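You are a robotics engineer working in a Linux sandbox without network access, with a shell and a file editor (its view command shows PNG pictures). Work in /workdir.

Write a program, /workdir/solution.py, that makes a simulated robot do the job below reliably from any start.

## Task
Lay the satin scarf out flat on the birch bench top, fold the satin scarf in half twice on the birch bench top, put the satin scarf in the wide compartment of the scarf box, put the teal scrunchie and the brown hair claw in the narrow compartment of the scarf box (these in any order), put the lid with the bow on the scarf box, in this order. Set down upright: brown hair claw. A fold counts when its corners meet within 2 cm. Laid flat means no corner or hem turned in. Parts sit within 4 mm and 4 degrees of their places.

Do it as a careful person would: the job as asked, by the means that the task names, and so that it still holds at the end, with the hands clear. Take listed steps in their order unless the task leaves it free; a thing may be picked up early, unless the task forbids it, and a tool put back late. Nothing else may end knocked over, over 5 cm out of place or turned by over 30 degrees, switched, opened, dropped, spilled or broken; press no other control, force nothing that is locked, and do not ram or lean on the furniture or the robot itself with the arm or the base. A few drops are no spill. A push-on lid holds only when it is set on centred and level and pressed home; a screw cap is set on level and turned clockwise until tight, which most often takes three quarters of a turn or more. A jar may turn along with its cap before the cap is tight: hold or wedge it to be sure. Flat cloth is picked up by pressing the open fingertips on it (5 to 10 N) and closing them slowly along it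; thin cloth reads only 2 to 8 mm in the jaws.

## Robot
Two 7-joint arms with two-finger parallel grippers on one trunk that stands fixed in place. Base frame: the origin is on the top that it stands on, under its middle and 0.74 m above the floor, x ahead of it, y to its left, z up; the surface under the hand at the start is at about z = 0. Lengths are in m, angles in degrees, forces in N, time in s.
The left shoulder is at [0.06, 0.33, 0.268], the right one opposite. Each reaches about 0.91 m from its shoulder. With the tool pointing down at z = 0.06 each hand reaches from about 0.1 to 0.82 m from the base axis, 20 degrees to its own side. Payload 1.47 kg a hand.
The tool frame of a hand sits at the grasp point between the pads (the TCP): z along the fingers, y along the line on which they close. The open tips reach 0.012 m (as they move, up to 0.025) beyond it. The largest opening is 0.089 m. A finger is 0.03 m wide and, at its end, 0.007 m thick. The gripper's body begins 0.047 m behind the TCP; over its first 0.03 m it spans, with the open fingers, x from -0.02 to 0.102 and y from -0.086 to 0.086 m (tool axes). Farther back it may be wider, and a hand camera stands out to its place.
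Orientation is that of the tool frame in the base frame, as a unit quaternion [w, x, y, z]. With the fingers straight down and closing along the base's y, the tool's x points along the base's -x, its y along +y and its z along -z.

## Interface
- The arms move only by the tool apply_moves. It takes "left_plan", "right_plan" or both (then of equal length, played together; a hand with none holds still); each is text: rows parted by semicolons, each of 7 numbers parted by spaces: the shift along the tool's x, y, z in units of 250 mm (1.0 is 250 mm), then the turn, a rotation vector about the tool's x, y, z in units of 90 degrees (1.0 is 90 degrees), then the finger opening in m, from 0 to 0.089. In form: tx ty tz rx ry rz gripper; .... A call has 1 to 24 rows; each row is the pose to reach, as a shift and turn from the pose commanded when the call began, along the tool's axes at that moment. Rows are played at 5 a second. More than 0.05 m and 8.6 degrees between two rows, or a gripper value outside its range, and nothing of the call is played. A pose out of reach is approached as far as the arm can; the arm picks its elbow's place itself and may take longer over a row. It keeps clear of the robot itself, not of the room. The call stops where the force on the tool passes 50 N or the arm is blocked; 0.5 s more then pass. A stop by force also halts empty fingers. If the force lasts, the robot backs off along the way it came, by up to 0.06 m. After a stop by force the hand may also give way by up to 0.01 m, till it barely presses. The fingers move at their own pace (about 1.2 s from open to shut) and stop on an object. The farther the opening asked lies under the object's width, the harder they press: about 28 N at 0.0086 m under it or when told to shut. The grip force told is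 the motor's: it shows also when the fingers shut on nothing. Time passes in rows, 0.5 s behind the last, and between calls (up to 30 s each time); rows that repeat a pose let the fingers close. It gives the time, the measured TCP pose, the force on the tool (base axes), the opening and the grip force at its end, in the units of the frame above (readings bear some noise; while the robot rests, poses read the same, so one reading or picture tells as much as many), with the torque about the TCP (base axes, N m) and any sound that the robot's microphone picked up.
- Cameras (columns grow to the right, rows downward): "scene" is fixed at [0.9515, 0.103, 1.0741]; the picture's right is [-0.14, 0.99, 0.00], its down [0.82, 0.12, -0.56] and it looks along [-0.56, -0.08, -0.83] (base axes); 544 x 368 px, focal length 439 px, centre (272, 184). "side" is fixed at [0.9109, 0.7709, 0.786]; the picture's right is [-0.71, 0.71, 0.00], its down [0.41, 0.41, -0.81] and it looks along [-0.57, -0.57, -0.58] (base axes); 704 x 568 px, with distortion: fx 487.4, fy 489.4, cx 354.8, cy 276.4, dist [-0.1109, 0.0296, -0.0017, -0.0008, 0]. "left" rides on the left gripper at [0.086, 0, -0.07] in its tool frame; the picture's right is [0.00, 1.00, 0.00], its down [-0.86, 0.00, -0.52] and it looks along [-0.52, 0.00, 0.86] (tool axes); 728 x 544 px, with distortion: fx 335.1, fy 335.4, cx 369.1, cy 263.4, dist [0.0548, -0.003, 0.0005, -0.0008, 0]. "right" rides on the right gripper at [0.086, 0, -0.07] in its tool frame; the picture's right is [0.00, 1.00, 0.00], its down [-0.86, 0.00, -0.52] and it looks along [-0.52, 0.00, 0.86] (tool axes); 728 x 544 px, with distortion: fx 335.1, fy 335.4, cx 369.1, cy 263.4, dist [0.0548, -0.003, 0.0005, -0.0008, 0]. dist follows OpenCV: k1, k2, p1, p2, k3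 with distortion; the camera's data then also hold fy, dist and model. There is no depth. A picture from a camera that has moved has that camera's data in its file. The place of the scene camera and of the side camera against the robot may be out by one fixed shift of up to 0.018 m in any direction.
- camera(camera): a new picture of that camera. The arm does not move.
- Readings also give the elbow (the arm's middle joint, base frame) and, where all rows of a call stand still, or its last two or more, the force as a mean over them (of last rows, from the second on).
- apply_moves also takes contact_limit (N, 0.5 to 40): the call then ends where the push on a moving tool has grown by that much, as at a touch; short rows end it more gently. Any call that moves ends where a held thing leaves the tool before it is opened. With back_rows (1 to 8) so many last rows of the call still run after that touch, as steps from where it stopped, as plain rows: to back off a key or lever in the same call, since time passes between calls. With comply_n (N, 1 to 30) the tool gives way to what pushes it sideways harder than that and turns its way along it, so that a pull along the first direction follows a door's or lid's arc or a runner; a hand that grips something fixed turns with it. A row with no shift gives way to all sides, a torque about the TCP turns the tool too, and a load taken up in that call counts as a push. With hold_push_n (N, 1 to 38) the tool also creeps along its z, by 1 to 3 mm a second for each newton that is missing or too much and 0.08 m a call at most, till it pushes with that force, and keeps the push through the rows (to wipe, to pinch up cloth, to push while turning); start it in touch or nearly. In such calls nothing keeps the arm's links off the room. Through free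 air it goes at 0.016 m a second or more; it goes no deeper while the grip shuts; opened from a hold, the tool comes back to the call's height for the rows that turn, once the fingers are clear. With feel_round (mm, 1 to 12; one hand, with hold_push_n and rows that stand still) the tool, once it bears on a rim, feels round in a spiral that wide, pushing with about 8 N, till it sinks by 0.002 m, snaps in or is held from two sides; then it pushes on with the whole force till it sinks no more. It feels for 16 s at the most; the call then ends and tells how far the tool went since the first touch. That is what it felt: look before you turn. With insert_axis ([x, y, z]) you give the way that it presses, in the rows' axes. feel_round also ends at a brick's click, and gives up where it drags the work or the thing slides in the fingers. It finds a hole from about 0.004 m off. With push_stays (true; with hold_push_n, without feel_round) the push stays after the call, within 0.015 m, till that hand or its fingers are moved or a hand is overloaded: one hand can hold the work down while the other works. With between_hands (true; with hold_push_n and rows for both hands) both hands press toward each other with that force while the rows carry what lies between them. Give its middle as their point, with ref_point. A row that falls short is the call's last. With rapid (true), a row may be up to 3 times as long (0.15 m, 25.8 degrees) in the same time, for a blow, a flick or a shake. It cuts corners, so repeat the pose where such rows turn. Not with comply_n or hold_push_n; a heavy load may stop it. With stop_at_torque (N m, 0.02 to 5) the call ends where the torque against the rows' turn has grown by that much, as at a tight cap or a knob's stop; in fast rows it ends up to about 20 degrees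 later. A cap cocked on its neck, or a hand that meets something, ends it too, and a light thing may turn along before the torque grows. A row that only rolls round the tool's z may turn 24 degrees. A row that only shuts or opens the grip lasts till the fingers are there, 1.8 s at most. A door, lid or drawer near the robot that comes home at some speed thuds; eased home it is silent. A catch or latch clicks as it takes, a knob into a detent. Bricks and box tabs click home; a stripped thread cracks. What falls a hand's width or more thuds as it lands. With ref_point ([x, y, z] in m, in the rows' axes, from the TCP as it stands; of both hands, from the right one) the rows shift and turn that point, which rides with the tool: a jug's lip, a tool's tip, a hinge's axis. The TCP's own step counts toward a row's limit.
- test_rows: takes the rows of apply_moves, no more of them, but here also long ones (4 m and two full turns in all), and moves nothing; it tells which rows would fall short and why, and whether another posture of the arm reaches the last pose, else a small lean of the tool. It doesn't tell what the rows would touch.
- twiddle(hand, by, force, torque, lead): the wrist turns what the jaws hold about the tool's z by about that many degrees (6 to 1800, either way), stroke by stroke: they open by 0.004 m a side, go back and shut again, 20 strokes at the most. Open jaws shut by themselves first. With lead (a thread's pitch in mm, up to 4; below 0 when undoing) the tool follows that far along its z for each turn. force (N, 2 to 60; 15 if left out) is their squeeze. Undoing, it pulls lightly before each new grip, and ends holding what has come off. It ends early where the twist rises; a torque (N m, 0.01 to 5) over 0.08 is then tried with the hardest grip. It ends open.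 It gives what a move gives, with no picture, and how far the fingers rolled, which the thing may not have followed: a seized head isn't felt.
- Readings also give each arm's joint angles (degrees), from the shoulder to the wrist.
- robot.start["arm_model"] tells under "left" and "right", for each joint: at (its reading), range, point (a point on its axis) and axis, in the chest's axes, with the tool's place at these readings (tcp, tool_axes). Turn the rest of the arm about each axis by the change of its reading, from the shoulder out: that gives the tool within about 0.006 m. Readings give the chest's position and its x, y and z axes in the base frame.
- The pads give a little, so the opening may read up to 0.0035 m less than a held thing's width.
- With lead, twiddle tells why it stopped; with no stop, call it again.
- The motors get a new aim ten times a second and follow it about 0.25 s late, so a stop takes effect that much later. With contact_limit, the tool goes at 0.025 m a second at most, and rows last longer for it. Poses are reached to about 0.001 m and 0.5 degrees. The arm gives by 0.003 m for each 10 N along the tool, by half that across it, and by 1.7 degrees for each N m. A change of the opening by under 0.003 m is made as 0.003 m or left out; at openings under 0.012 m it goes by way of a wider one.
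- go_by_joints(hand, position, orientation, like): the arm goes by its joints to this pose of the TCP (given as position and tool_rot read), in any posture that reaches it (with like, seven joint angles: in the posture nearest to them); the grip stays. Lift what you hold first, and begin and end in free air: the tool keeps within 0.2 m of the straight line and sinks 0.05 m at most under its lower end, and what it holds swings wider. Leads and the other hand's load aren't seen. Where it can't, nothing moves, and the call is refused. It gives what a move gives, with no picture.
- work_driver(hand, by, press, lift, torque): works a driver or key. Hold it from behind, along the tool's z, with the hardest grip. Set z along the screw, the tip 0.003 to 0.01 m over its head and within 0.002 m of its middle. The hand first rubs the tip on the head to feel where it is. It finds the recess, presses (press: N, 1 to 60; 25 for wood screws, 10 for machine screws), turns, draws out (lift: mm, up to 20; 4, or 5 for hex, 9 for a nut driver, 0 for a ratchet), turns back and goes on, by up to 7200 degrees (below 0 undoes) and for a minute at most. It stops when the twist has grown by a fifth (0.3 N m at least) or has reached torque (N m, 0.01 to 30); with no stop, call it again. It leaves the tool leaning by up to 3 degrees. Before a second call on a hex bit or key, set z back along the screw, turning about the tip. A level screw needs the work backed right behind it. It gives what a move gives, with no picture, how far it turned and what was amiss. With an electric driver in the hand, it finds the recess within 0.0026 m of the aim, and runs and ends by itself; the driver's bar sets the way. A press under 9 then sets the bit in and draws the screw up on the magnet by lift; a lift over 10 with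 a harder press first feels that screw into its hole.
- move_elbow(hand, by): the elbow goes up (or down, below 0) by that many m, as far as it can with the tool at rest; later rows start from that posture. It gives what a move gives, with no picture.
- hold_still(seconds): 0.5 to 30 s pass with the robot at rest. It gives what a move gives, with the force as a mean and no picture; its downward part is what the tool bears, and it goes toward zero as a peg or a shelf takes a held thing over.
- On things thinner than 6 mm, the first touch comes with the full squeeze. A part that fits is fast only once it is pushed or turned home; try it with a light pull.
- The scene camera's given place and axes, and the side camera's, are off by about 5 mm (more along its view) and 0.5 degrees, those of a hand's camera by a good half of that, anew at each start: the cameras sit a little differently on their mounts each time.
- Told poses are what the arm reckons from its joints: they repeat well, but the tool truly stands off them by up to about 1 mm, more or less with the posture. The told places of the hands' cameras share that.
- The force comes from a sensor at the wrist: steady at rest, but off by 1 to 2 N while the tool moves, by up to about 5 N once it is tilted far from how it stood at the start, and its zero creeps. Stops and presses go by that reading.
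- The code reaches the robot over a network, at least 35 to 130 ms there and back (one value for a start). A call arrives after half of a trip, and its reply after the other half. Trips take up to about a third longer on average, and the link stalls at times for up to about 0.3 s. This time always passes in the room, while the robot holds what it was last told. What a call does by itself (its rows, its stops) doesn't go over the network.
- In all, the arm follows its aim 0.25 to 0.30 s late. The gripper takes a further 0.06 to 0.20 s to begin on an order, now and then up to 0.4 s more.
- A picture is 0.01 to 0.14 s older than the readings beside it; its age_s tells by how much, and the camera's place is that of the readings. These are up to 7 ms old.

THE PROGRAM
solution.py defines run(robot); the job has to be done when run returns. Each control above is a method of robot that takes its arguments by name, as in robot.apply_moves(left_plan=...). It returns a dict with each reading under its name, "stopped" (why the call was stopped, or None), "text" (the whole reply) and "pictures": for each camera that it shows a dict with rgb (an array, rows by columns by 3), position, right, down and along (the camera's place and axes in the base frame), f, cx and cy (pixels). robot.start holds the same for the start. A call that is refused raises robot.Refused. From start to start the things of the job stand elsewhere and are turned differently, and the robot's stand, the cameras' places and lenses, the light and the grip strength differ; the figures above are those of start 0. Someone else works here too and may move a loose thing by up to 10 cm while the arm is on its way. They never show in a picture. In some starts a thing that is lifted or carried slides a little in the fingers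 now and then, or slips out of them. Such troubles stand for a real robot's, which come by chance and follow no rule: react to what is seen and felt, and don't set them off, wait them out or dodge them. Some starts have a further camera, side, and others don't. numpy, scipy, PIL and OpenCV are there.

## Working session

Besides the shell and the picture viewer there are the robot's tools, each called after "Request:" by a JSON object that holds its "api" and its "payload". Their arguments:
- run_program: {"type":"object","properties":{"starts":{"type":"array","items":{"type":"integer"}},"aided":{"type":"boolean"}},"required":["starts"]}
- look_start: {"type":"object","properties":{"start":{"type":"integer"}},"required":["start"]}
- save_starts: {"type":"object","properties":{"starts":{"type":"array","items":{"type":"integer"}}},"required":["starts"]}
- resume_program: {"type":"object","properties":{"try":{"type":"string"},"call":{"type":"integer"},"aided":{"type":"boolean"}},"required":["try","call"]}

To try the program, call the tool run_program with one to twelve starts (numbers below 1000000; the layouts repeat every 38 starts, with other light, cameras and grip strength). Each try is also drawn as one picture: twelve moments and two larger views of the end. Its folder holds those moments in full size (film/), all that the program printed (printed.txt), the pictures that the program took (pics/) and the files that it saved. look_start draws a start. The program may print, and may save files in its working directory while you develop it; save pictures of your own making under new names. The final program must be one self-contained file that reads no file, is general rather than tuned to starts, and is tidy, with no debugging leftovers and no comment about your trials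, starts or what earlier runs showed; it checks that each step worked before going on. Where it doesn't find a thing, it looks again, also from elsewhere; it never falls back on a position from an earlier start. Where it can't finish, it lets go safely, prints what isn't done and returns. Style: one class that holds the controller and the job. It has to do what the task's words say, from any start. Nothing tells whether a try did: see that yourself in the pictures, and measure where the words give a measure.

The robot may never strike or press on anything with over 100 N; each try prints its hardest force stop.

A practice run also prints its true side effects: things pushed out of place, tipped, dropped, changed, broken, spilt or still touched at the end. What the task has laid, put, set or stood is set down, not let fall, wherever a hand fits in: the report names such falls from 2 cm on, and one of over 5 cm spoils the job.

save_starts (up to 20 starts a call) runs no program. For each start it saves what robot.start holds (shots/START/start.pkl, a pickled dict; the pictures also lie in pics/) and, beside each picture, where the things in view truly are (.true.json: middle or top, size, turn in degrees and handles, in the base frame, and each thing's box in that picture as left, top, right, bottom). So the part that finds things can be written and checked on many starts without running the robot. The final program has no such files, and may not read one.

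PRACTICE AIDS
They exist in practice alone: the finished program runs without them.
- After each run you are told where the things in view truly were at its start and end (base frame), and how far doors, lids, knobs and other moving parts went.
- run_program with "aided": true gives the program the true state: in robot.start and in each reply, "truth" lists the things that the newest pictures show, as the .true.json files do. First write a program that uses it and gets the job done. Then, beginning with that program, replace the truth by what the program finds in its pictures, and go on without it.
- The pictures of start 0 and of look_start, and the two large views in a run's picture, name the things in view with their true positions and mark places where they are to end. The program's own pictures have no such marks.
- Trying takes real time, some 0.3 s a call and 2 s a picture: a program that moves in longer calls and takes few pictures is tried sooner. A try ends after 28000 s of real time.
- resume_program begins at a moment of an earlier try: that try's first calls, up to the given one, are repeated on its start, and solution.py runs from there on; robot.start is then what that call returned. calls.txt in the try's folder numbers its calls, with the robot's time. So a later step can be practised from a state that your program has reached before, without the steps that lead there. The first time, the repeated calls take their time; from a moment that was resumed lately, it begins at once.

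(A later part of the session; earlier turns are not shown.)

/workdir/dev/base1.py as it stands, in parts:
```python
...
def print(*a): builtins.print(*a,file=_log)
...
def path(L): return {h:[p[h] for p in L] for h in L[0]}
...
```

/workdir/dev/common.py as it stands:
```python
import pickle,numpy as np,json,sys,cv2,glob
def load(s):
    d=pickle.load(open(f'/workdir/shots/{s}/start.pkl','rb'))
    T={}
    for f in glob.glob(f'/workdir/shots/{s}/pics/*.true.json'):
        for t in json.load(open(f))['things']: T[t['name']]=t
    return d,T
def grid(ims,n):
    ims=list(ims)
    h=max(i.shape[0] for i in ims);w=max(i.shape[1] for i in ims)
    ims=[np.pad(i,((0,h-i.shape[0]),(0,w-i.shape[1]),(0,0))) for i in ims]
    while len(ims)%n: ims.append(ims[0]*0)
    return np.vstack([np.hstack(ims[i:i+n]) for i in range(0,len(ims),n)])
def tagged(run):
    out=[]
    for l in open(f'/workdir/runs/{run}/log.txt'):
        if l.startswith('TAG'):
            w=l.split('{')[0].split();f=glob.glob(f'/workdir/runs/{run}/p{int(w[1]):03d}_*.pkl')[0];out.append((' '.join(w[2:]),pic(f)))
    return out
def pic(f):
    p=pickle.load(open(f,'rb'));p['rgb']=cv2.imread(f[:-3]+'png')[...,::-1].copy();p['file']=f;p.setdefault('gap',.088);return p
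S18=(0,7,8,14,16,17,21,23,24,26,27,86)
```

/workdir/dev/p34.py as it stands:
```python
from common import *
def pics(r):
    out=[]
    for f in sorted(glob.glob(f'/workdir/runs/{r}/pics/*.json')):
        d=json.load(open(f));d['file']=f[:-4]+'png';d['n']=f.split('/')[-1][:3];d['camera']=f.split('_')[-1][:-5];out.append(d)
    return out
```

```bash
cd /workdir/dev; cat src/f_cloth.py
```

```text
    # ---- Handling cloth. A grip is a place and the way along the jaws that points into the cloth.

    @staticmethod
    def pinch_poses(place, inward, lean_cost=0.06):
        """Poses, with their costs, that pinch at a place; the hand may lean about the line of its jaws."""
        ridge = leftward(inward)
        return [(lean_cost * abs(lean), pose(place - np.sign(lean) * 0.6 * TIP_HALF_WIDTH * ridge,
                                             TIP_HALF_WIDTH * np.sin(np.radians(abs(lean))), heading(ridge), lean * ridge))
                for lean in (0, 9, -9, 18, -18)]

    def go_over(self, poses):
        self.travel({hand: shifted(poses[hand], z=CLEAR_HEIGHT) for hand in poses}, BITE)

    def press_down(self, poses, push):
        """Set the fingertips on a surface with a given force."""
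        self.move({hand: shifted(poses[hand], z=0.015) for hand in poses})
        unloaded = {hand: self.force(hand)[2] for hand in poses}
        self.move({hand: shifted(poses[hand], z=-GIVE * push) for hand in poses}, step=0.005, contact_limit=push + 4)
        for _ in range(3):
            deeper = {hand: min(GIVE * (push + unloaded[hand] - self.force(hand)[2]),
                                self.aim[hand][2] - poses[hand][2] + GIVE * push + 0.003) for hand in poses}
            if max(map(abs, deeper.values())) < 2 * GIVE:
                break
            self.move({hand: shifted(self.aim[hand], z=-deeper[hand]) for hand in poses})

    def pinch(self, poses, bite, tries=1, sweep=np.zeros(2), push=PINCH_PUSH):
        """Pinch up cloth at the given poses; gives the hands that hold some.

        With a sweep, one finger stays put and pins the cloth while the other goes that way and ploughs it up.
        """
        starts = {hand: shifted(poses[hand], -sweep * bite / 2) for hand in poses}
        self.move({hand: shifted(starts[hand], z=0.05) for hand in poses}, openings={hand: bite for hand in poses}, rest=1)
        empty = list(poses)
        for attempt in range(tries):
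            if attempt:
                bite += 0.016
                self.set_jaws(empty, bite)
            self.press_down({hand: shifted(starts[hand], z=tip_reach(bite) - tip_reach(0)) for hand in empty}, push)
            self.slide_jaws(empty, np.r_[np.arange(bite - 0.004, 0.01, -0.004), 0, 0], sweep)
            jammed = [hand for hand in empty if self.gap(hand) > JAMMED]
            if jammed:
                self.slide_jaws(jammed, np.array([0.02, 0.02, 0, 0, 0]), twist=4)
            self.move({hand: shifted(self.aim[hand], z=0.014) for hand in empty}, step=0.007)
            empty = [hand for hand in poses if not self.holding([hand])]
            if not empty:
                break
        return self.holding(poses)

    def slide_jaws(self, hands, openings, sweep=np.zeros(2), twist=0.6):
        """Take the jaws through openings while their tips stay on the surface, working them to and fro a little."""
        first = self.opening[hands[0]]
        rises = tip_reach(np.maximum(openings, 0.018)) - tip_reach(max(first, 0.018)) - 0.0003
        steps = np.array([pose(sweep * (first - opening) / 2, rise, twist * (-1) ** row * (row < len(openings) - 2))
                          for row, (opening, rise) in enumerate(zip(openings, rises))])
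        if not self.play({hand: self.aim[hand] + steps for hand in hands}, {hand: openings for hand in hands}):
            self.set_jaws(hands, openings[-1])

    def holding(self, hands):
        return [hand for hand in hands if 0.0009 < self.gap(hand) < 0.02]

    def let_go(self, outward, opening):
        """Open the jaws low over the cloth, giving the bite back outward, and rise."""
        steps = ((0.15, 0), (0.35, 0), (0.5, 0), (0.6, 0.005), (0.6, 0.02), (0.6, 0.05), (0.6, CLEAR_HEIGHT))
        rows = {hand: [shifted(self.aim[hand], share * out * opening, z) for share, z in steps]
                for hand, out in outward.items()}
        if not self.play(rows, {hand: opening for hand in outward}):
            self.set_jaws(outward, opening)

    def carry_path(self, hand, grip, middle, lay, stretch=1.0):
        """From a grip, up till the cloth hangs free, round to the start of the lay, and down so that it trails out."""
        hanging = np.r_[1 + 0.015 / lay.hang, 0.9, 0.72, 0.5, 0.045 / lay.hang, 0]
        behind = lay.hang * hanging + lay.drag * hanging**3
        lifted = np.linspace(middle, self.scarf_place, 3)
        middles = np.vstack([lifted[1:], np.linspace(lifted[-1], lay.end - behind[0] * lay.ahead, 5)[1:],
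                             lay.end - behind[:, None] * lay.ahead])
        heights = np.r_[lay.top / 2, [lay.top] * 5, np.maximum(lay.hang * hanging, 0.007) + lay.floor]
        turns = lay.turn * np.r_[0, np.linspace(0, 1, 5), [1] * 6]
        aside = stretch * length(grip[:2] - middle)
        outward = way(heading(grip[:2] - middle) + turns)
        places = middles + aside * outward
        leans = self.easy_lean(hand, places, heights) + outward * (aside > 0.02) * 380 * over(0.09, aside)
        leans[-2:] += lay.lean * lay.ahead
        return np.vstack([grip, shifted(grip, z=CLEAR_HEIGHT), np.c_[places, heights, grip[3] + turns, leans]])

    def plan_carry(self, grips, lays):
        """The cost, the grip poses by hand and the lay that are easiest, from a list of (cost, lay)."""
        middle = np.mean([grip[0] for grip in grips.values()], axis=0)
        best = (np.inf, None, None)
        for cost, lay in sorted(lays, key=lambda entry: entry[0]):
            if cost < best[0]:
                strain, paths = self.easiest({hand: [(extra, self.carry_path(hand, grip, middle, lay))
                                                     for extra, grip in self.pinch_poses(*grips[hand])] for hand in grips})
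                if cost + strain < best[0]:
                    best = (cost + strain, {hand: path[0] for hand, path in paths.items()}, lay)
        return best

    def carry(self, poses, lay, stretch=0.98, taut=False, opening=BITE):
        """Carry the pinched cloth, lay it down and let go. False if a hand lost it or fell short on the way."""
        middle = np.mean([grip[:2] for grip in poses.values()], axis=0)

        def follow(first, last, **options):
            paths = {hand: self.carry_path(hand, poses[hand], middle, lay, stretch)[first:last] for hand in poses}
            return self.holding(poses) == list(poses) and self.move(paths, **options)

        going = True
        if taut:
            going = follow(2, 4, step=0.04, rest=2)
            if going:
                stretch = self.pull_taut() / length(poses["left"][:2] - poses["right"][:2])
        if going and follow(4 if taut else 2, 8, step=0.04) and follow(8, -1) and self.holding(poses) == list(poses):
            follow(-1, None, contact_limit=10)
            self.let_go({hand: self.along_jaws(hand, lay.ahead) for hand in poses}, opening)
            self.scarf_place = lay.end - lay.ahead * (lay.hang / 2 - 0.015)
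            self.fold_ways = [angle + lay.turn for angle in self.fold_ways]
            return True
        self.put_cloth_down()
        return False

    def pull_taut(self):
        """Part the hands till the hem between them is straight; gives a width at which it is just slack."""
        def between():
            return self.aim["left"][:2] - self.aim["right"][:2]

        def tension():
            return (self.force("right") - self.force("left"))[:2] @ unit(between()) / 2

        for _ in range(2):
            room = SCARF - 0.06 - length(between())
            if tension() > 0.8 or room < 0.003 or len(self.holding(HANDS)) < 2:
                break
            self.move({hand: shifted(self.aim[hand], SIDE[hand] * unit(between()) * room / 2) for hand in HANDS},
                      step=0.003, contact_limit=1.5)
        return length(between()) - (0.004 + 0.0008 * tension()) * (tension() > 0.8)

    def diagonal_lays(self, inward):
        """The lays that trail the scarf from one corner across the work area."""
        lays = []
        for ahead in way(self.work_turn + np.arange(45, 360, 90)):
            turn = wrap(heading(-ahead) - heading(inward))
            lay = Lay(self.work_place + 0.2 * ahead, ahead, np.clip(turn, -90, 90), 0.36, 0.46)
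            lays.append((0.004 * abs(turn), lay))
        return lays

    def square_lay(self, side):
        """The lay that trails the scarf from a whole hem toward one side of the work area, set so as to ease the arms."""
        lays = []
        for turn, shift in itertools.product(side + np.array([0, -12, 12]), [(0, 0), *way(side + np.arange(0, 360, 90))]):
            middle = self.work_place + 0.03 * np.array(shift)
            lay = Lay(middle + 0.148 * way(turn), way(turn), 0, 0.325, 0.42)
            grips = [pose(lay.end + 0.15 * way(turn + aside), 0, turn - aside / 2) for aside in (90, -90)]
            strain = min(self.easiest({hand: [(0, self.carry_path(hand, grip, lay.end, lay)[7:])]
                                       for hand, grip in zip(hands, grips)})[0] for hands in (HANDS, HANDS[::-1]))
            cramped = over(0.03, self.room(oblong(middle, turn, (SCARF, SCARF))).min())
            lays.append((strain + 0.25 * abs(turn - side) + 3 * length(shift) + 400 * cramped, lay))
        return min(lays, key=lambda entry: entry[0])[1]

    def put_cloth_down(self):
        """Lay down whatever cloth is still held, in the work area if the arms get there."""
        hands = self.holding(HANDS)
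        if len(hands) == 1 and self.aim[hands[0]][2] > 0.03:
            hand, other = hands[0], OTHER[hands[0]]
            away = unit(self.aim[other][:2] - self.aim[hand][:2])
            self.move({other: shifted(self.aim[other], 0.05 * away)}, openings={other: OPEN})
            self.play({other: self.route(other, self.rest_pose(other))}, rapid=True)
            self.scarf_place = self.aim[hand][:2]
            paths = [self.carry_path(hand, self.aim[hand], self.scarf_place, lay._replace(turn=0))[4:]
                     for _, lay in self.diagonal_lays(away)]
            self.move({hand: min(paths, key=lambda path: self.strain({hand: path}))})
        if hands and self.aim[hands[0]][2] > 0.03:
            shift = self.work_place - np.mean([self.aim[hand][:2] for hand in hands], axis=0)
            self.move({hand: shifted(self.aim[hand], shift, 0.02 - self.aim[hand][2]) for hand in hands})
        self.set_jaws(HANDS, 0.05)
        self.scarf_place = self.work_place

    # ---- Laying the scarf flat

    @staticmethod
    def pairs_of(tips, outline):
        """Pairs of tips, in anticlockwise order, with the doubt that they are the two ends of one hem."""
        pairs = []
        for one, other in itertools.permutations(tips, 2):
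            apart = length(one[2] - other[2])
            arc = np.roll(outline, -one[1], axis=0)[:(other[1] - one[1]) % len(outline)]
            if 0.13 < apart < SCARF + 0.02 and len(arc) < len(outline) / 2:
                bulge = over(cross(arc - one[2], unit(other[2] - one[2])), 0.008).mean()
                doubts = np.minimum(sorted([one[0], other[0]]), 2.5)
                pairs.append((doubts @ (1, 0.6) + 9 * over(SCARF - 0.015, apart) + bulge / 0.02, one, other))
        return sorted(pairs, key=lambda pair: pair[0])

    def room_to_pinch(self, place, inward):
        return self.room(place + np.c_[[0.015, 0.06]] * inward).min() > 0.013

    def plan_spread(self, tips):
        """Plan to hang the scarf from one tip, or two in anticlockwise order, and lay it out with the same face up."""
        grips = [(place + GRIP_DEPTH * inward, inward) for _, _, place, inward in tips]
        if len(tips) == 1:
            lays = self.diagonal_lays(grips[0][1])
        else:
            lays = []
            for lay in self.square_lays:
                turn = wrap(heading(-lay.ahead) - heading(leftward(grips[1][0] - grips[0][0])))
                lays.append((0.003 * abs(turn), lay._replace(turn=turn)))
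        return min((self.plan_carry(dict(zip(hands, grips)), lays) for hands in (HANDS, HANDS[::-1])),
                   key=lambda plan: plan[0])

    def spread_once(self, outline, picture, unrest):
        tips = [tip for tip in self.tips_of(outline, picture) if self.room_to_pinch(tip[2], tip[3])][:9]
        choices = self.pairs_of(tips, outline)[:7] + [(6 + tip[0], tip) for tip in tips[:4]]
        choices = [(doubt + unrest * self.chance.random(), chosen) for doubt, *chosen in choices]
        best = (np.inf,)
        for doubt, chosen in sorted(choices, key=lambda choice: choice[0]):
            if doubt < best[0]:
                strain, poses, lay = self.plan_spread(chosen)
                cost = doubt + strain / 4 + over(strain, MAX_STRAIN) / 2
                if strain < 2 * MAX_STRAIN and cost < best[0]:
                    best = (cost, chosen, poses, lay)
        if len(best) > 1:
            self.spread(*best[1:])
        return len(best) > 1

    def spread(self, tips, poses, lay):
        slack = len(tips) == 2 and length(tips[0][2] - tips[1][2]) < SCARF - 0.015
        self.go_over(poses)
        if self.pinch(poses, BITE + 0.006 * slack, 2) == list(poses):
            self.carry(poses, lay, taut=slack)
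        else:
            self.set_jaws(poses, BITE)

    def shake_out(self, outline):
        """Hang the scarf from a light pinch of its top layer, so that folds fall open, and trail it over the work area."""
        middle, plans = outline.mean(axis=0), []
        loose_side, self.fold_ways = way(self.fold_ways).sum(axis=0), []
        for place in self.chance.choice(outline, 30):
            inward = unit(middle - place)
            grip = (place + 0.045 * inward, inward)
            if abs(self.room(grip[0][None])[0]) > 0.03 and self.behind_edge(grip[0]) > 0.04:
                for hand in HANDS:
                    strain, poses, lay = self.plan_carry({hand: grip}, self.diagonal_lays(inward))
                    if strain < 2 * MAX_STRAIN:
                        plans.append((strain + self.chance.random() - 60 * (place - middle) @ loose_side, poses, lay))
        if not plans:
            raise Unfinished("the scarf is out of reach")
        _, poses, lay = min(plans, key=lambda plan: plan[0])
        self.go_over(poses)
        if self.pinch(poses, 0.03, 2, push=5):
            self.carry(poses, lay)

    def lay_flat(self):
        widest, fruitless = 0, 0
        for attempt in itertools.count():
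            outline, picture = self.look_at_scarf()
            if self.work_area_taken(picture):
                self.make_room()
                outline, picture = self.look_at_scarf()
            if self.lies_flat(outline) and self.plan_fold(self.corners_of(outline), [])[0] < 3.5 * MAX_STRAIN + attempt:
                return outline
            if attempt == 12 or self.state["time_s"] > PATIENCE:
                raise Unfinished("the scarf does not lie flat")
            area = self.area(outline)
            fruitless = fruitless + 1 if area < min(1.05 * widest, 0.65 * SCARF**2) else 0
            widest = max(widest, area)
            if self.fold_ways or fruitless == 2 or not self.spread_once(outline, picture, min(0.4 * over(attempt, 2), 1.5)):
                self.shake_out(outline)
                widest = 0
```

```bash
cd /workdir/runs/034_start1012; ls; wc -l calls.txt; cut -c1-170 calls.txt | sed -n 1,5p; cd /workdir/dev; python3 - <<'E'
from p34 import *
for d in pics('034_start1012'):
    print(d['n'],d['camera'],np.round(d['position'],3))
E
```

```text
calls.txt
film
film.png
pics
printed.txt
solution.py
270 calls.txt
1 0.1 s camera
2 2.8 s apply_moves
3 2.9 s camera
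4 4.2 s apply_moves
5 5.4 s move_elbow
000 left [0.333 0.457 0.372]
000 right [0.37  0.074 0.338]
000 scene [1.286 0.174 0.723]
000 side [ 0.95  -0.471  0.724]
001 scene [1.286 0.174 0.723]
003 left [0.447 0.487 0.52 ]
007 left [0.467 0.204 0.52 ]
009 right [ 0.4   -0.045  0.519]
012 right [ 0.424 -0.438  0.519]
014 left [0.638 0.296 0.291]
016 left [0.633 0.3   0.291]
020 right [ 0.26  -0.115  0.289]
024 right [ 0.259 -0.115  0.29 ]
027 left [ 0.18  -0.121  0.33 ]
029 left [ 0.247 -0.175  0.186]
044 left [0.699 0.6   0.33 ]
046 left [0.4   0.001 0.591]
067 right [0.367 0.088 0.589]
092 right [0.368 0.089 0.591]
095 left [0.445 0.37  0.182]
096 right [0.232 0.144 0.181]
105 left [0.466 0.352 0.139]
106 right [0.254 0.128 0.137]
108 left [0.55  0.272 0.254]
109 right [0.341 0.05  0.255]
118 right [0.378 0.1   0.59 ]
120 right [ 0.675 -0.007  0.152]
121 left [0.584 0.112 0.182]
141 left [0.464 0.04  0.589]
143 right [0.68  0.003 0.15 ]
144 left [0.583 0.116 0.181]
162 left [0.461 0.043 0.591]
164 right [ 0.661 -0.019  0.154]
165 left [0.554 0.092 0.182]
184 left [0.44  0.011 0.589]
189 right [0.454 0.015 0.588]
191 left [0.7   0.599 0.332]
193 left [0.45  0.016 0.589]
207 right [0.396 0.049 0.59 ]
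227 left [0.361 0.05  0.59 ]
250 right [0.359 0.051 0.59 ]
275 left [0.36 0.05 0.59]
297 right [0.36  0.048 0.588]
302 right [0.344 0.039 0.588]
306 right [0.344 0.041 0.59 ]
311 right [0.344 0.04  0.588]
```

```bash
cd /workdir/runs/034_start1012; sed -n 93,142p calls.txt | tr '\n' ';'; cd /workdir/dev; python3 - <<'E'
from p34 import *
import cv2
ims=[]
for r in ('034_start1012','034_start1006','034_start1024','034_start1021'):
    ps=pics(r)
    for i,d in enumerate(ps[:-2]):
        if 0.14<d['position'][2]<0.2 and 0.14<ps[i+1]['position'][2]<0.2 and int(ps[i+1]['n'])==int(d['n'])+1:
            nxt=ps[i+2]
            ab=nxt['position'][2]>0.4 or ps[i+3]['position'][2]>0.4 or ps[i+4]['position'][2]>0.4
            print(r,d['n'],d['camera'],np.round(d['position'],3),np.round(ps[i+1]['position'],3),[(p['n'],round(p['position'][2],2)) for p in ps[i+2:i+5]],'ABORT' if ab else '')
            if ab and len(ims)<12 and (not ims or last!=r):
                last=r
                for p in ps[i:i+3]:
                    im=cv2.imread(p['file']);cv2.putText(im,r[-4:]+' '+p['n']+p['camera'],(10,30),0,1,(0,0,255),2);ims.append(cv2.resize(im,(546,408)))
while len(ims)%3: ims.append(ims[0]*0)
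cv2.imwrite('/tmp/ab.png',np.vstack([np.hstack(ims[i:i+3]) for i in range(0,len(ims),3)]))
E
```

```text
93 154.4 s apply_moves;94 156.7 s apply_moves;95 156.8 s camera;96 160.8 s apply_moves;97 160.9 s camera;98 161.0 s camera;99 162.0 s apply_moves;100 162.8 s apply_moves;101 164.8 s apply_moves;102 165.5 s apply_moves;103 166.3 s apply_moves;104 167.1 s apply_moves;105 170.1 s apply_moves;106 172.6 s apply_moves;107 173.8 s apply_moves;108 174.7 s apply_moves;109 180.3 s apply_moves;110 182.4 s apply_moves;111 183.6 s apply_moves;112 187.9 s apply_moves;113 190.5 s apply_moves;114 191.7 s move_elbow;115 191.7 s camera;116 195.1 s apply_moves;117 195.2 s camera;118 195.2 s camera;119 196.4 s apply_moves;120 198.1 s apply_moves;121 199.8 s apply_moves;122 200.7 s apply_moves;123 201.7 s apply_moves;124 202.4 s apply_moves;125 206.2 s apply_moves;126 208.0 s apply_moves;127 209.0 s apply_moves;128 211.2 s apply_moves;129 213.1 s apply_moves;130 214.6 s apply_moves;131 219.9 s apply_moves;132 222.9 s apply_moves;133 223.0 s camera;134 226.2 s apply_moves;135 226.3 s camera;136 226.3 s camera;137 228.4 s apply_moves;138 229.5 s apply_moves;139 231.6 s apply_moves;140 232.9 s apply_moves;141 233.7 s apply_moves;142 234.4 s apply_moves;034_start1012 095 left [0.445 0.37  0.182] [0.232 0.144 0.181] [('105', 0.14), ('106', 0.14), ('108', 0.25)] 
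034_start1012 120 right [ 0.675 -0.007  0.152] [0.584 0.112 0.182] [('141', 0.59), ('143', 0.15), ('144', 0.18)] ABORT
034_start1012 143 right [0.68  0.003 0.15 ] [0.583 0.116 0.181] [('162', 0.59), ('164', 0.15), ('165', 0.18)] ABORT
034_start1012 164 right [ 0.661 -0.019  0.154] [0.554 0.092 0.182] [('184', 0.59), ('189', 0.59), ('191', 0.33)] ABORT
034_start1006 153 left [ 0.328 -0.243  0.179] [ 0.629 -0.264  0.182] [('164', 0.14), ('165', 0.14), ('167', 0.25)] 
034_start1006 178 left [0.274 0.155 0.155] [0.267 0.009 0.183] [('190', 0.11), ('198', 0.59), ('200', 0.15)] ABORT
034_start1006 200 left [0.27  0.152 0.153] [0.268 0.005 0.183] [('211', 0.11), ('218', 0.59), ('221', 0.15)] ABORT
034_start1006 221 left [0.266 0.149 0.153] [0.264 0.002 0.181] [('230', 0.11), ('238', 0.59), ('242', 0.59)] ABORT
034_start1006 306 left [ 0.393 -0.26   0.181] [ 0.7   -0.24   0.181] [('317', 0.14), ('318', 0.14), ('320', 0.26)] 
034_start1006 330 right [ 0.598 -0.168  0.17 ] [0.576 0.155 0.169] [('342', 0.13), ('343', 0.13), ('350', 0.59)] ABORT
034_start1006 352 left [ 0.321 -0.036  0.18 ] [ 0.323 -0.187  0.153] [('365', 0.14), ('366', 0.11), ('368', 0.25)] 
034_start1024 069 left [0.393 0.213 0.181] [ 0.18  -0.003  0.179] [('080', 0.14), ('081', 0.14), ('083', 0.26)] 
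034_start1024 095 right [ 0.602 -0.158  0.154] [ 0.498 -0.046  0.182] [('107', 0.11), ('117', 0.59), ('119', 0.15)] ABORT
034_start1024 119 right [ 0.593 -0.162  0.154] [ 0.49  -0.052  0.182] [('139', 0.59), ('141', 0.15), ('142', 0.18)] ABORT
034_start1024 141 right [ 0.59  -0.158  0.153] [ 0.486 -0.054  0.182] [('152', 0.11), ('153', 0.14), ('156', 0.23)] 
034_start1024 227 left [0.276 0.095 0.181] [ 0.186 -0.003  0.181] [('237', 0.14), ('238', 0.14), ('240', 0.25)] 
034_start1024 251 right [ 0.606 -0.156  0.154] [ 0.503 -0.048  0.181] [('263', 0.11), ('264', 0.14), ('266', 0.23)] 
034_start1021 103 left [ 0.184 -0.328  0.18 ] [ 0.66  -0.287  0.168] [('115', 0.14), ('116', 0.13), ('118', 0.25)] 
034_start1021 131 left [0.249 0.084 0.153] [ 0.259 -0.064  0.182] [('143', 0.11), ('154', 0.59), ('157', 0.18)] ABORT
034_start1021 157 left [ 0.25  -0.11   0.181] [ 0.275 -0.254  0.152] [('168', 0.14), ('169', 0.11), ('171', 0.25)] 
```

View /tmp/ab.png

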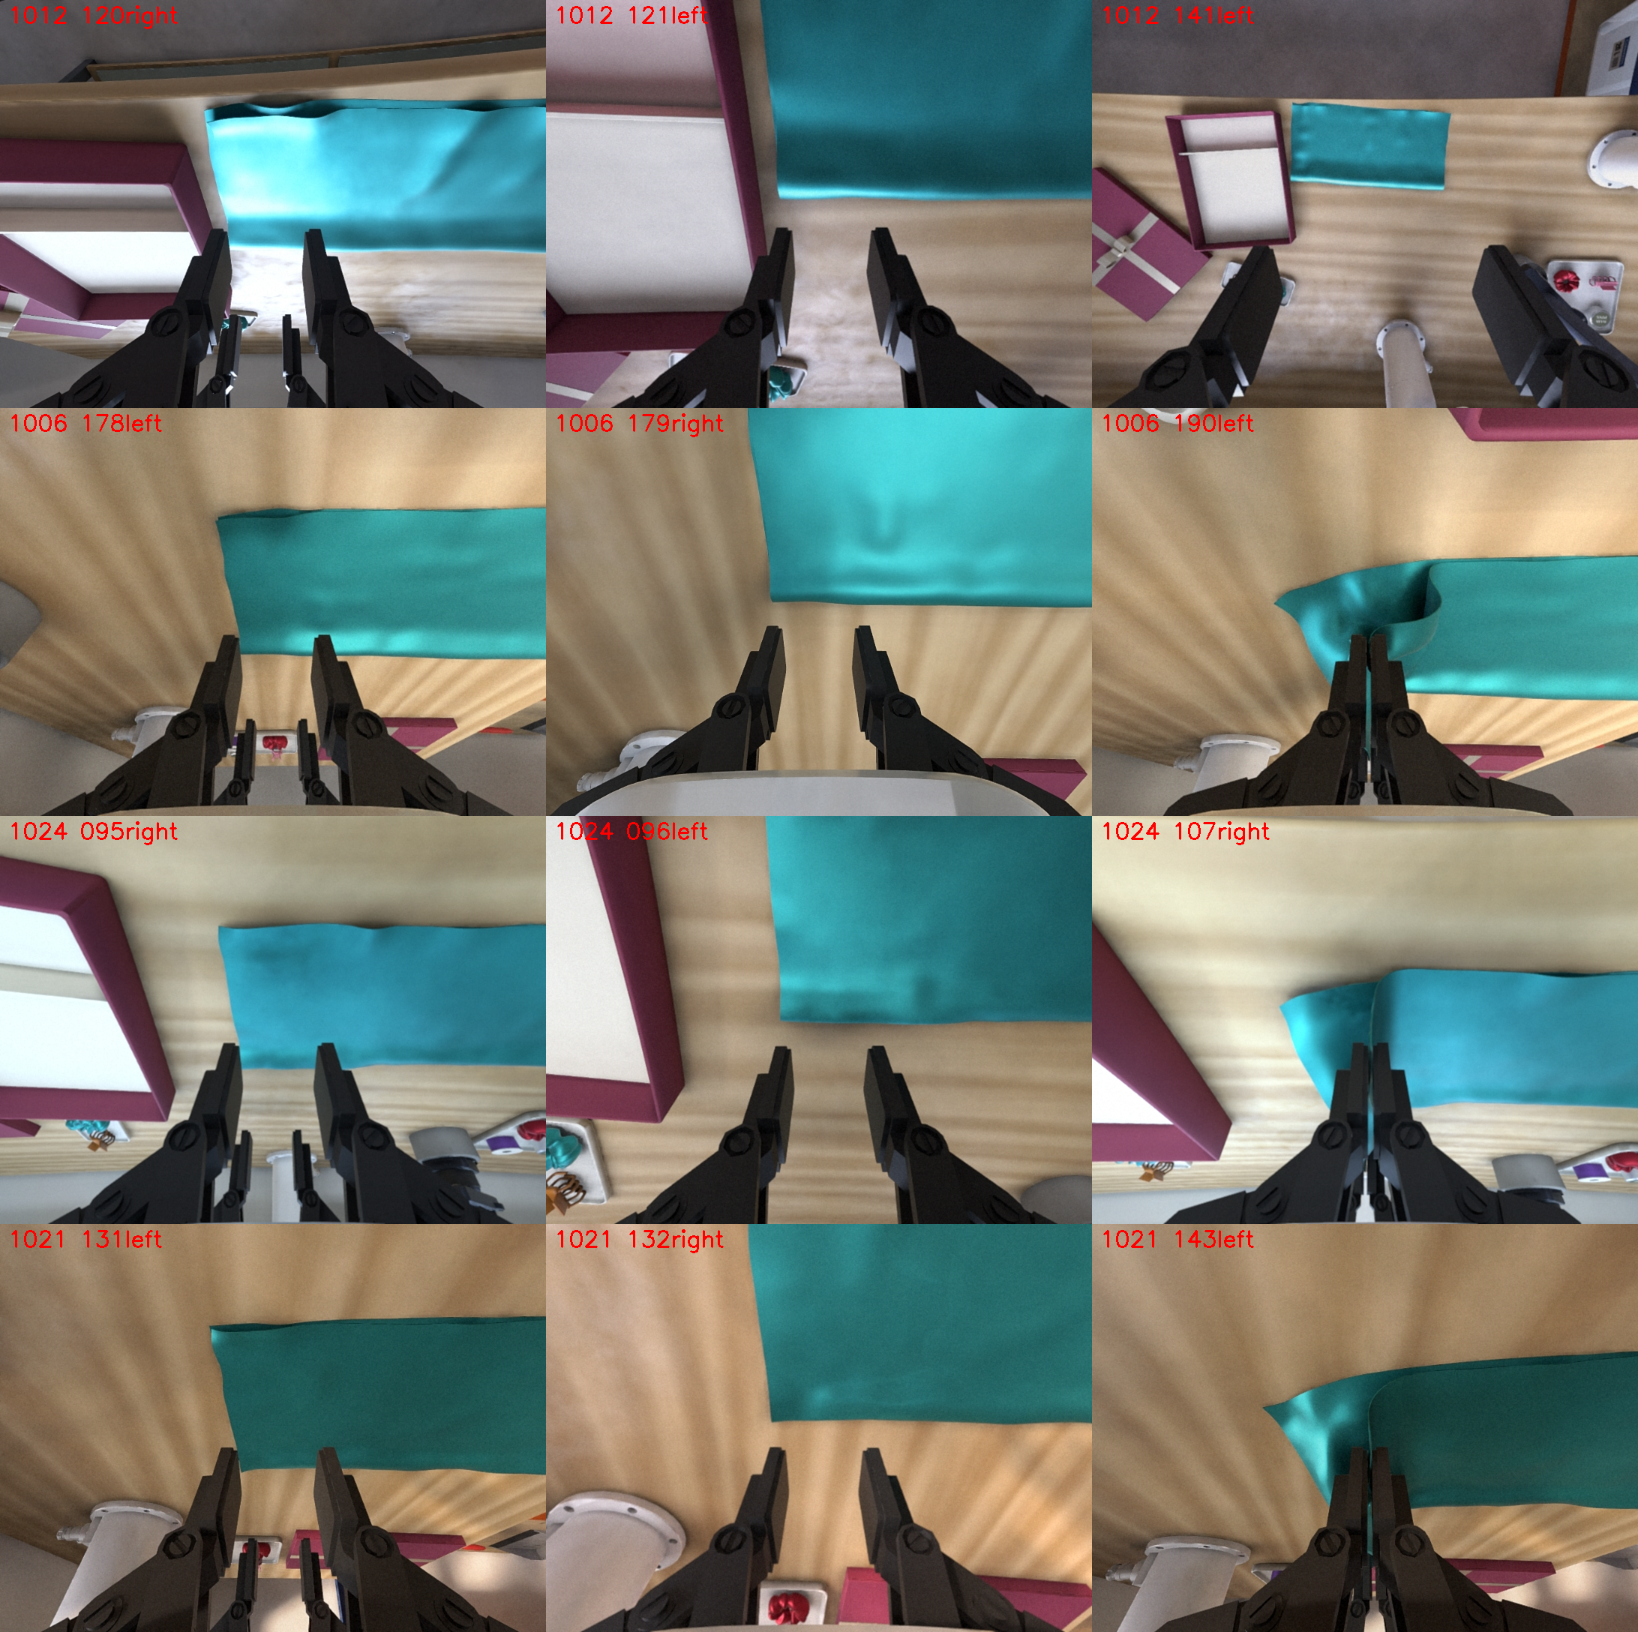

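```bash
cd /workdir/dev; grep -n "def sampled" -A16 src/c_see.py; grep -n "def pixels\|def project" -A16 src/c_see.py | head -40; cat > /tmp/pr.py <<'E'
import sys;sys.path.insert(0,'/workdir/dev')
from p34 import *
import cv2
ims=[]
def proj(d,P):
    R=np.array([d['right'],d['down'],d['along']]);q=(np.atleast_2d(P)-d['position'])@R.T
    K=np.array([[d['f'],0,d['cx']],[0,d.get('fy',d['f']),d['cy']],[0,0,1]])
    return cv2.projectPoints(q,np.zeros(3),np.zeros(3),K,np.array(d.get('dist',[0]*5),float))[0][:,0]
def tip(d):
    r,dn,al=map(np.array,(d['right'],d['down'],d['along']))
    x=-0.857*dn-0.515*al; z=-0.515*dn+0.857*al
    return np.array(d['position'])-0.086*x+0.096*z,x,z
for r in sorted(glob.glob('/workdir/runs/034_*')):
    r=r.split('/')[-1];ps=pics(r)
    for i,d in enumerate(ps[:-3]):
        if 0.14<d['position'][2]<0.2 and 0.14<ps[i+1]['position'][2]<0.2 and int(ps[i+1]['n'])==int(d['n'])+1 and ps[i+2]['position'][2]<0.15:
            t={p['camera']:tip(p)[0] for p in ps[i:i+2]}
            for p in ps[i+2:i+4]:
                if p['position'][2]<0.135:
                    o='left' if p['camera']=='right' else 'right'
                    T=tip(p)[0];a=T[:2]-t[p['camera']][:2];side=t[o][:2]-t[p['camera']][:2];side/=np.linalg.norm(side)
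                    a=np.array([-side[1],side[0]])*np.sign(a@[-side[1],side[0]])
                    g=T[:2]-0.028*a
                    im=cv2.imread(p['file'])
                    c=g-0.04*a-0.019*side
                    pts=proj(p,[[*(c+0.1*a),0.002],[*c,0.002],[*(c+0.1*side),0.002]]).astype(np.int32)
                    cv2.polylines(im,[pts],False,(0,255,255),2)
                    cv2.circle(im,tuple(map(int,proj(p,[*(g-0.018*a),0.002])[0])),10,(0,0,255),2)
                    ab=ps[i+3]['position'][2]>0.4 or ps[i+4]['position'][2]>0.4
                    im=im[120:480,130:600].copy()
                    cv2.putText(im,r[-4:]+' '+p['n']+(' ABORT' if ab else ''),(10,30),0,1,(0,0,255),2);ims.append(cv2.resize(im,(376,288)))
while len(ims)%4: ims.append(ims[0]*0)
cv2.imwrite('/tmp/ab.png',np.vstack([np.hstack(ims[i:i+4]) for i in range(0,len(ims),4)]))
E
python3 /tmp/pr.py
```

```text
46:    def sampled(self, picture, image, places, z=0.0):
47-        """An image's values at a table of places, and which of these are in view."""
48-        pixels = self.to_pixels(picture, places, z).astype(np.float32)
49-        seen = self.in_clear_view(picture, pixels)
50-        return cv2.remap(image.astype(np.float32), pixels, None, cv2.INTER_LINEAR) * seen, seen
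51-
52-    @staticmethod
53-    def channels(picture, blur=0.7):
54-        return cv2.GaussianBlur(picture["rgb"].astype(np.float32), (0, 0), blur).transpose(2, 0, 1)
55-
56-    def teal(self, picture):
57-        red, green, blue = self.channels(picture)
58-        return (np.minimum(green, blue) - red > 0.2 * (green + 15)) & (blue < 1.5 * green)
59-
60-    def maroon(self, picture):
61-        red, green, blue = self.channels(picture) + 8
62-        return (red > 1.2 * green) & (blue > 1.05 * green)
```

View /tmp/ab.png

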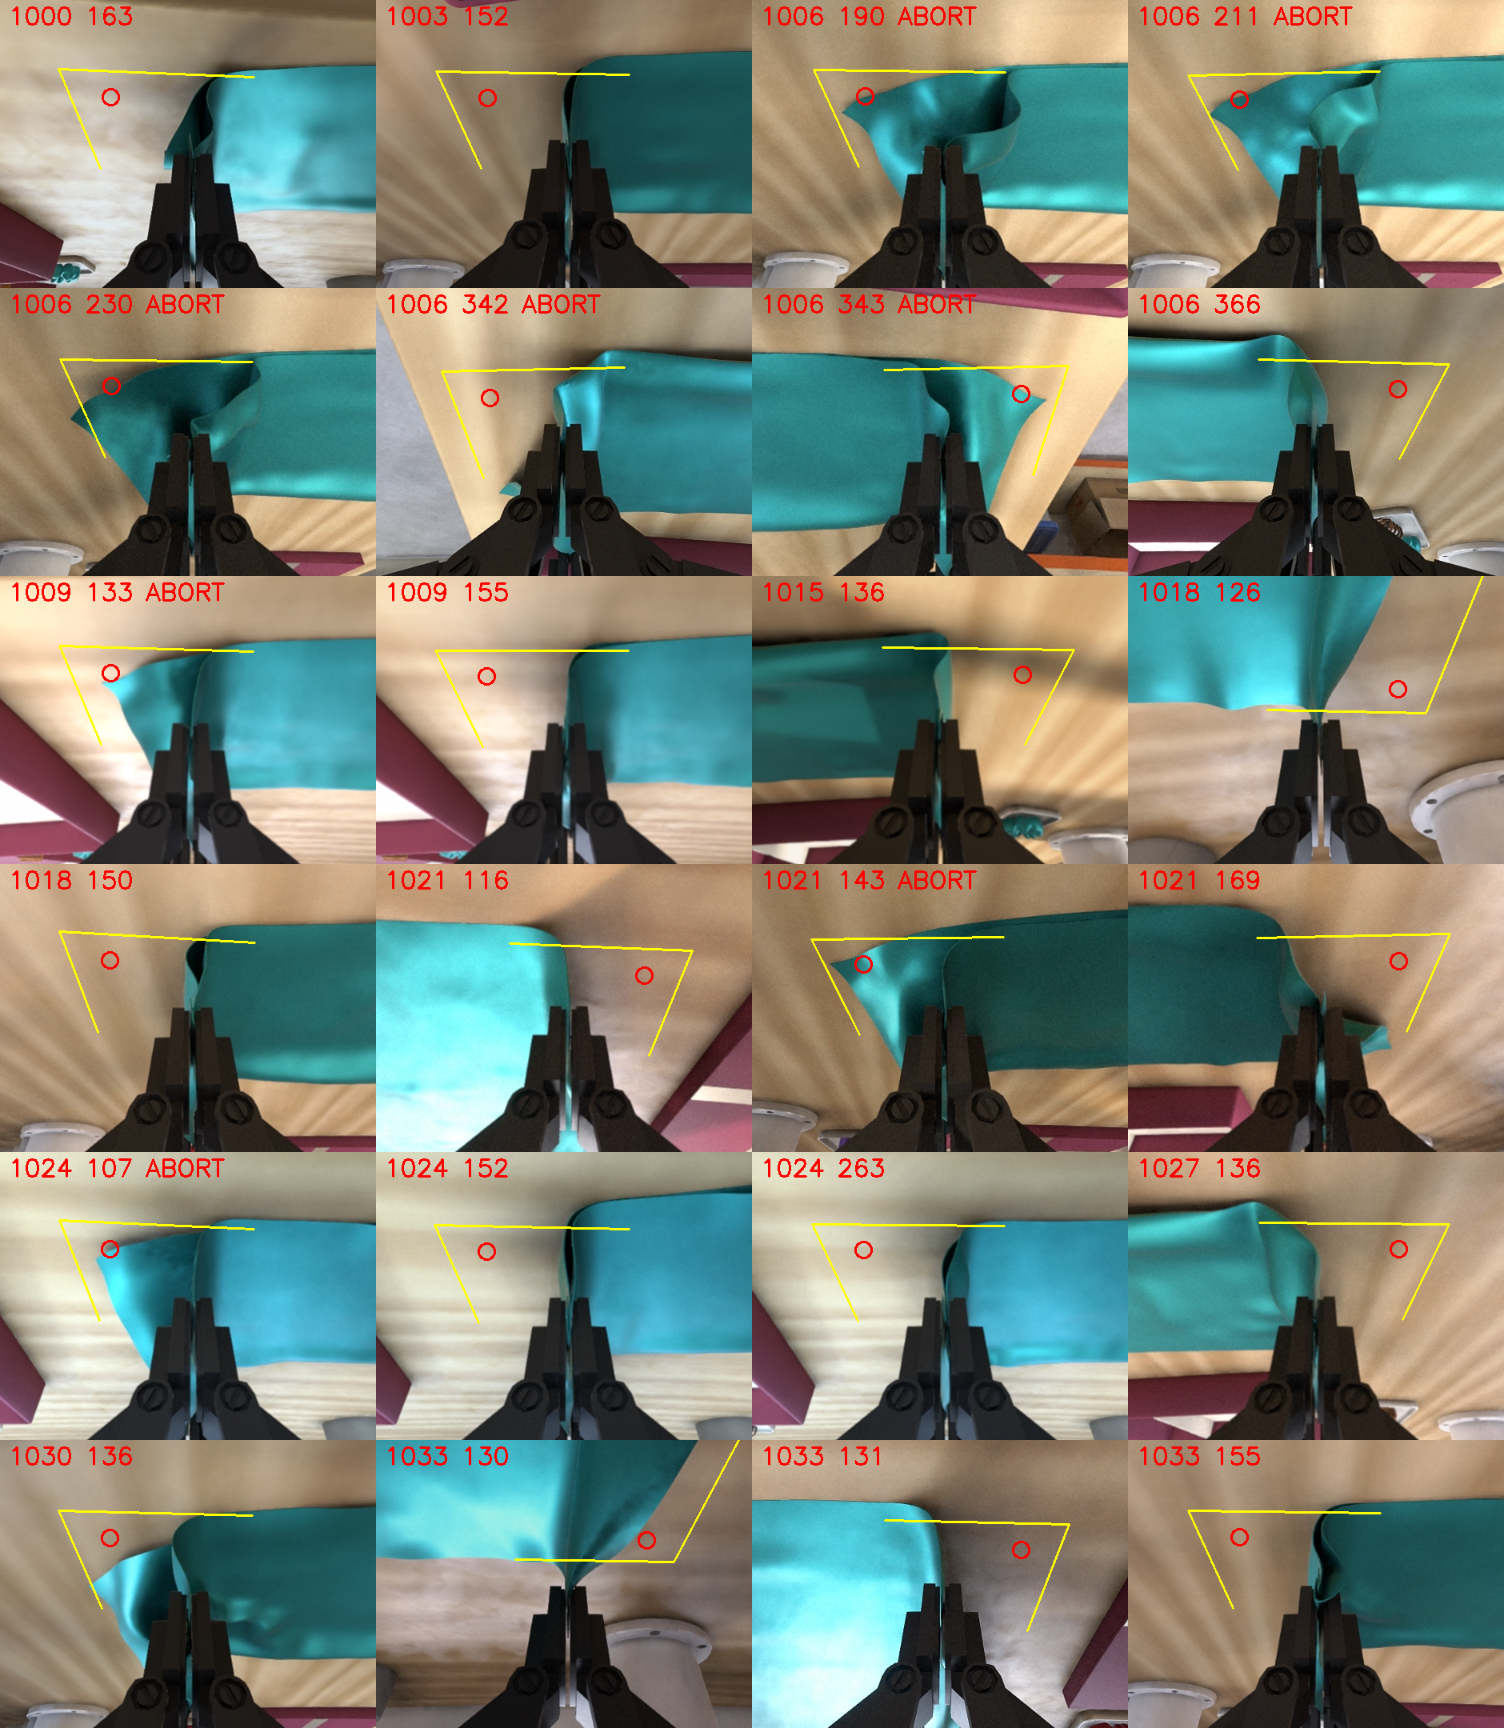

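```bash
cd /workdir/dev; sed -i "s/if p\['position'\]\[2\]<0.135:/if p['position'][2]>0.135 and p['position'][2]<0.15 and np.linalg.norm(t['left']-t['right'])<0.2:/; s/cv2.circle(im,tuple(map(int,proj(p,\[\*(g-0.018\*a),0.002\])\[0\])),10,(0,0,255),2)/[cv2.circle(im,tuple(map(int,proj(p,[*q,0.002])[0])),10,(0,0,255),2) for q in (g-0.018*a,g-0.012*a+0.036*side)]/; s/im\[120:480,130:600\]/im[60:420,130:600]/" /tmp/pr.py; python3 /tmp/pr.py; ls /workdir/runs | grep '^03[23]'| tr '\n' ' '; cat e21.py | head -60; for d in /workdir/runs/033_*; do echo $d; grep -i "corner\|fold\|box" $d/printed.txt | cut -c1-220 | tail -8; done
```

```text
032_start760 032_start764 032_start767 032_start768 032_start771 032_start773 032_start777 032_start781 032_start784 032_start787 032_start791 032_start794 033_start760 033_start764 033_start768 033_start771 033_start773 033_start774 033_start777 033_start781 033_start783 033_start784 033_start787 033_start791 

JOB=[];MAXWALL=1720
def mm(v): return str(np.int32(np.round(np.array(v)*1e3)).tolist()).replace(',','')
def say(*a): log(*a);builtins.print(*a,end='; ')
class Dev(ScarfJob):
    mode=0;I=np.arange(4);u=way(0);o=None
    def tc(s): return np.array(s.robot.T['satin scarf']['own_corners'])
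    def errs(s): return np.sort([length(a-b) for a,b in itertools.combinations(s.tc(),2)])
    def snap(s,u,o=None):
        C=s.tc()[s.I,:2];C=C-(C.mean(0) if o is None else o);return mm(C@u)+mm(C@leftward(u))
    def attempt(s,step,*a):
        r=super().attempt(step,*a)
        if r or step.__name__ not in('release','travel'): log('STEP',step.__name__,r,'t=%.0f'%s.robot.t)
        return r
    def lies_flat(s,o): log('flat?',round(s.area(o)/.1225,2));return super().lies_flat(o)
    def shake_out(s,o): super().shake_out(o);log('SHAKE')
    def slide_jaws(s,*a,**k):
        if k: log('NOTE jam',a[0])
        super().slide_jaws(*a,**k)
    def cloth_lies_at(s,h,p):
        r=super().cloth_lies_at(h,p);log('TAG',s.robot.n,'left%d'%s.mode,r)
        if r: log('NOTE behind','z'+mm(s.tc()[s.I,2]))
        return r and 'FAKE' not in os.environ
    def corner_offsets(s,h,c,o,i):
        r=super().corner_offsets(h,c,o,i);log('OFF','o'+mm(r@s.u)+mm(r@leftward(s.u)),s.snap(s.u,s.o) if i>.03 else '');return r
    def fold_over(s,corners,layers):
        c,P,near,far=s.plan_fold(corners,s.fold_ways[:layers-1]);s.u=u=unit((far-near).sum(0));C=s.tc()[:,:2];s.o=far.mean(0);C=C-C.mean(0);top=C@u<0
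        if layers==1: s.I=np.argsort(2*(C@leftward(u)>0)+~top);s.tops=top
        else: s.I=np.argsort(2*~top+(s.tops==top))
        log('FOLD',layers,'dz 0','t=%.0f #%d'%(s.robot.t,s.robot.n),int(heading(u)),'%.1f'%c,s.snap(u,s.o));s.mode=layers
        s.plan_fold=lambda *a:(c,P,near,far)
        try: super().fold_over(corners,layers)
        finally: s.mode=0;del s.plan_fold
    def plough(s,poses,inward,layers):
        r=super().plough(poses,inward,layers);log('HELD',*['%.1f'%(s.gap(h)*1e3) for h in poses]);return r
    def play(s,rows,openings=None,**k):
        if openings and np.size(openings.get('left',0))==8 and list(rows)==['left'] and s.o is None and len(s.fold_ways)==2: s.picture('left');log('TAG',s.robot.n,'under');log('SNAP under',s.snap(s.u))
        return super().play(rows,openings,**k)
    def scoop(s,*a):
        r=super().scoop(*a);s.picture('left');log('TAG',s.robot.n,'held');log('SNAP held',r,'%.1f'%(s.gap('left')*1e3),s.snap(s.u));return r
    def lift_into_box(s,o):
        s.o=None;log('XFER #%d t=%.0f'%(s.robot.n,s.robot.t),s.snap(s.u));super().lift_into_box(o);s.u=way(s.fold_ways[-1])
    def is_folded(s,o,n,slack=0.):
        r=super().is_folded(o,n,slack);c=s.corners_of(o);e=s.errs()[[1,5][n-1]];name='box' if s.o is None else 'fold%d'%n
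        log('ERR',name,r,mm(e),mm(length(c-np.roll(c,1,0))),round(s.area(o)*2**n/.1225,2),s.snap(s.u,s.o))
        log('TAG',s.robot.n,'over_'+name,mm(e))
        log('ERR z',mm(s.tc()[s.I,2]),'at',mm([(c.mean(0)-s.in_box(WIDE_MIDDLE))@v for v in (s.u,leftward(s.u))]) if name=='box' else '')
        if name=='box' and len(s.fold_ways)==n and e<.2:
            k=c[np.argsort(-c@way(s.fold_ways).sum(0))[:3-n]].mean(0)
            s.look_down((k+c.mean(0))/2,.27 if n==1 else .22);log('TAG',s.robot.n,name,mm(e),*np.int32(s.fold_ways))
        return r or 'FAKE' in os.environ
    assist=False
    def pairs_of(s,tips,outline):
        P=ScarfJob.pairs_of(tips,outline)
        if not s.assist: return P
        C=s.tc()[:,:2];R=[]
        for d,a,b in P:
            da,db=length(C-a[2]),length(C-b[2])
            ok=any(da[i]<.015 and min(db[i-1],db[(i+1)%4])<.015 for i in range(4))
/workdir/runs/033_start760
/workdir/runs/033_start764
Done: the folded scarf, the scrunchie and the hair claw are in the box, and the lid is on.
/workdir/runs/033_start768
Done: the folded scarf, the scrunchie and the hair claw are in the box, and the lid is on.
/workdir/runs/033_start771
Done: the folded scarf, the scrunchie and the hair claw are in the box, and the lid is on.
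/workdir/runs/033_start773
Done: the folded scarf, the scrunchie and the hair claw are in the box, and the lid is on.
/workdir/runs/033_start774
Done: the folded scarf, the scrunchie and the hair claw are in the box, and the lid is on.
/workdir/runs/033_start777
Done: the folded scarf, the scrunchie and the hair claw are in the box, and the lid is on.
/workdir/runs/033_start781
/workdir/runs/033_start783
/workdir/runs/033_start784
/workdir/runs/033_start787
Done: the folded scarf, the scrunchie and the hair claw are in the box, and the lid is on.
/workdir/runs/033_start791
Done: the folded scarf, the scrunchie and the hair claw are in the box, and the lid is on.
```

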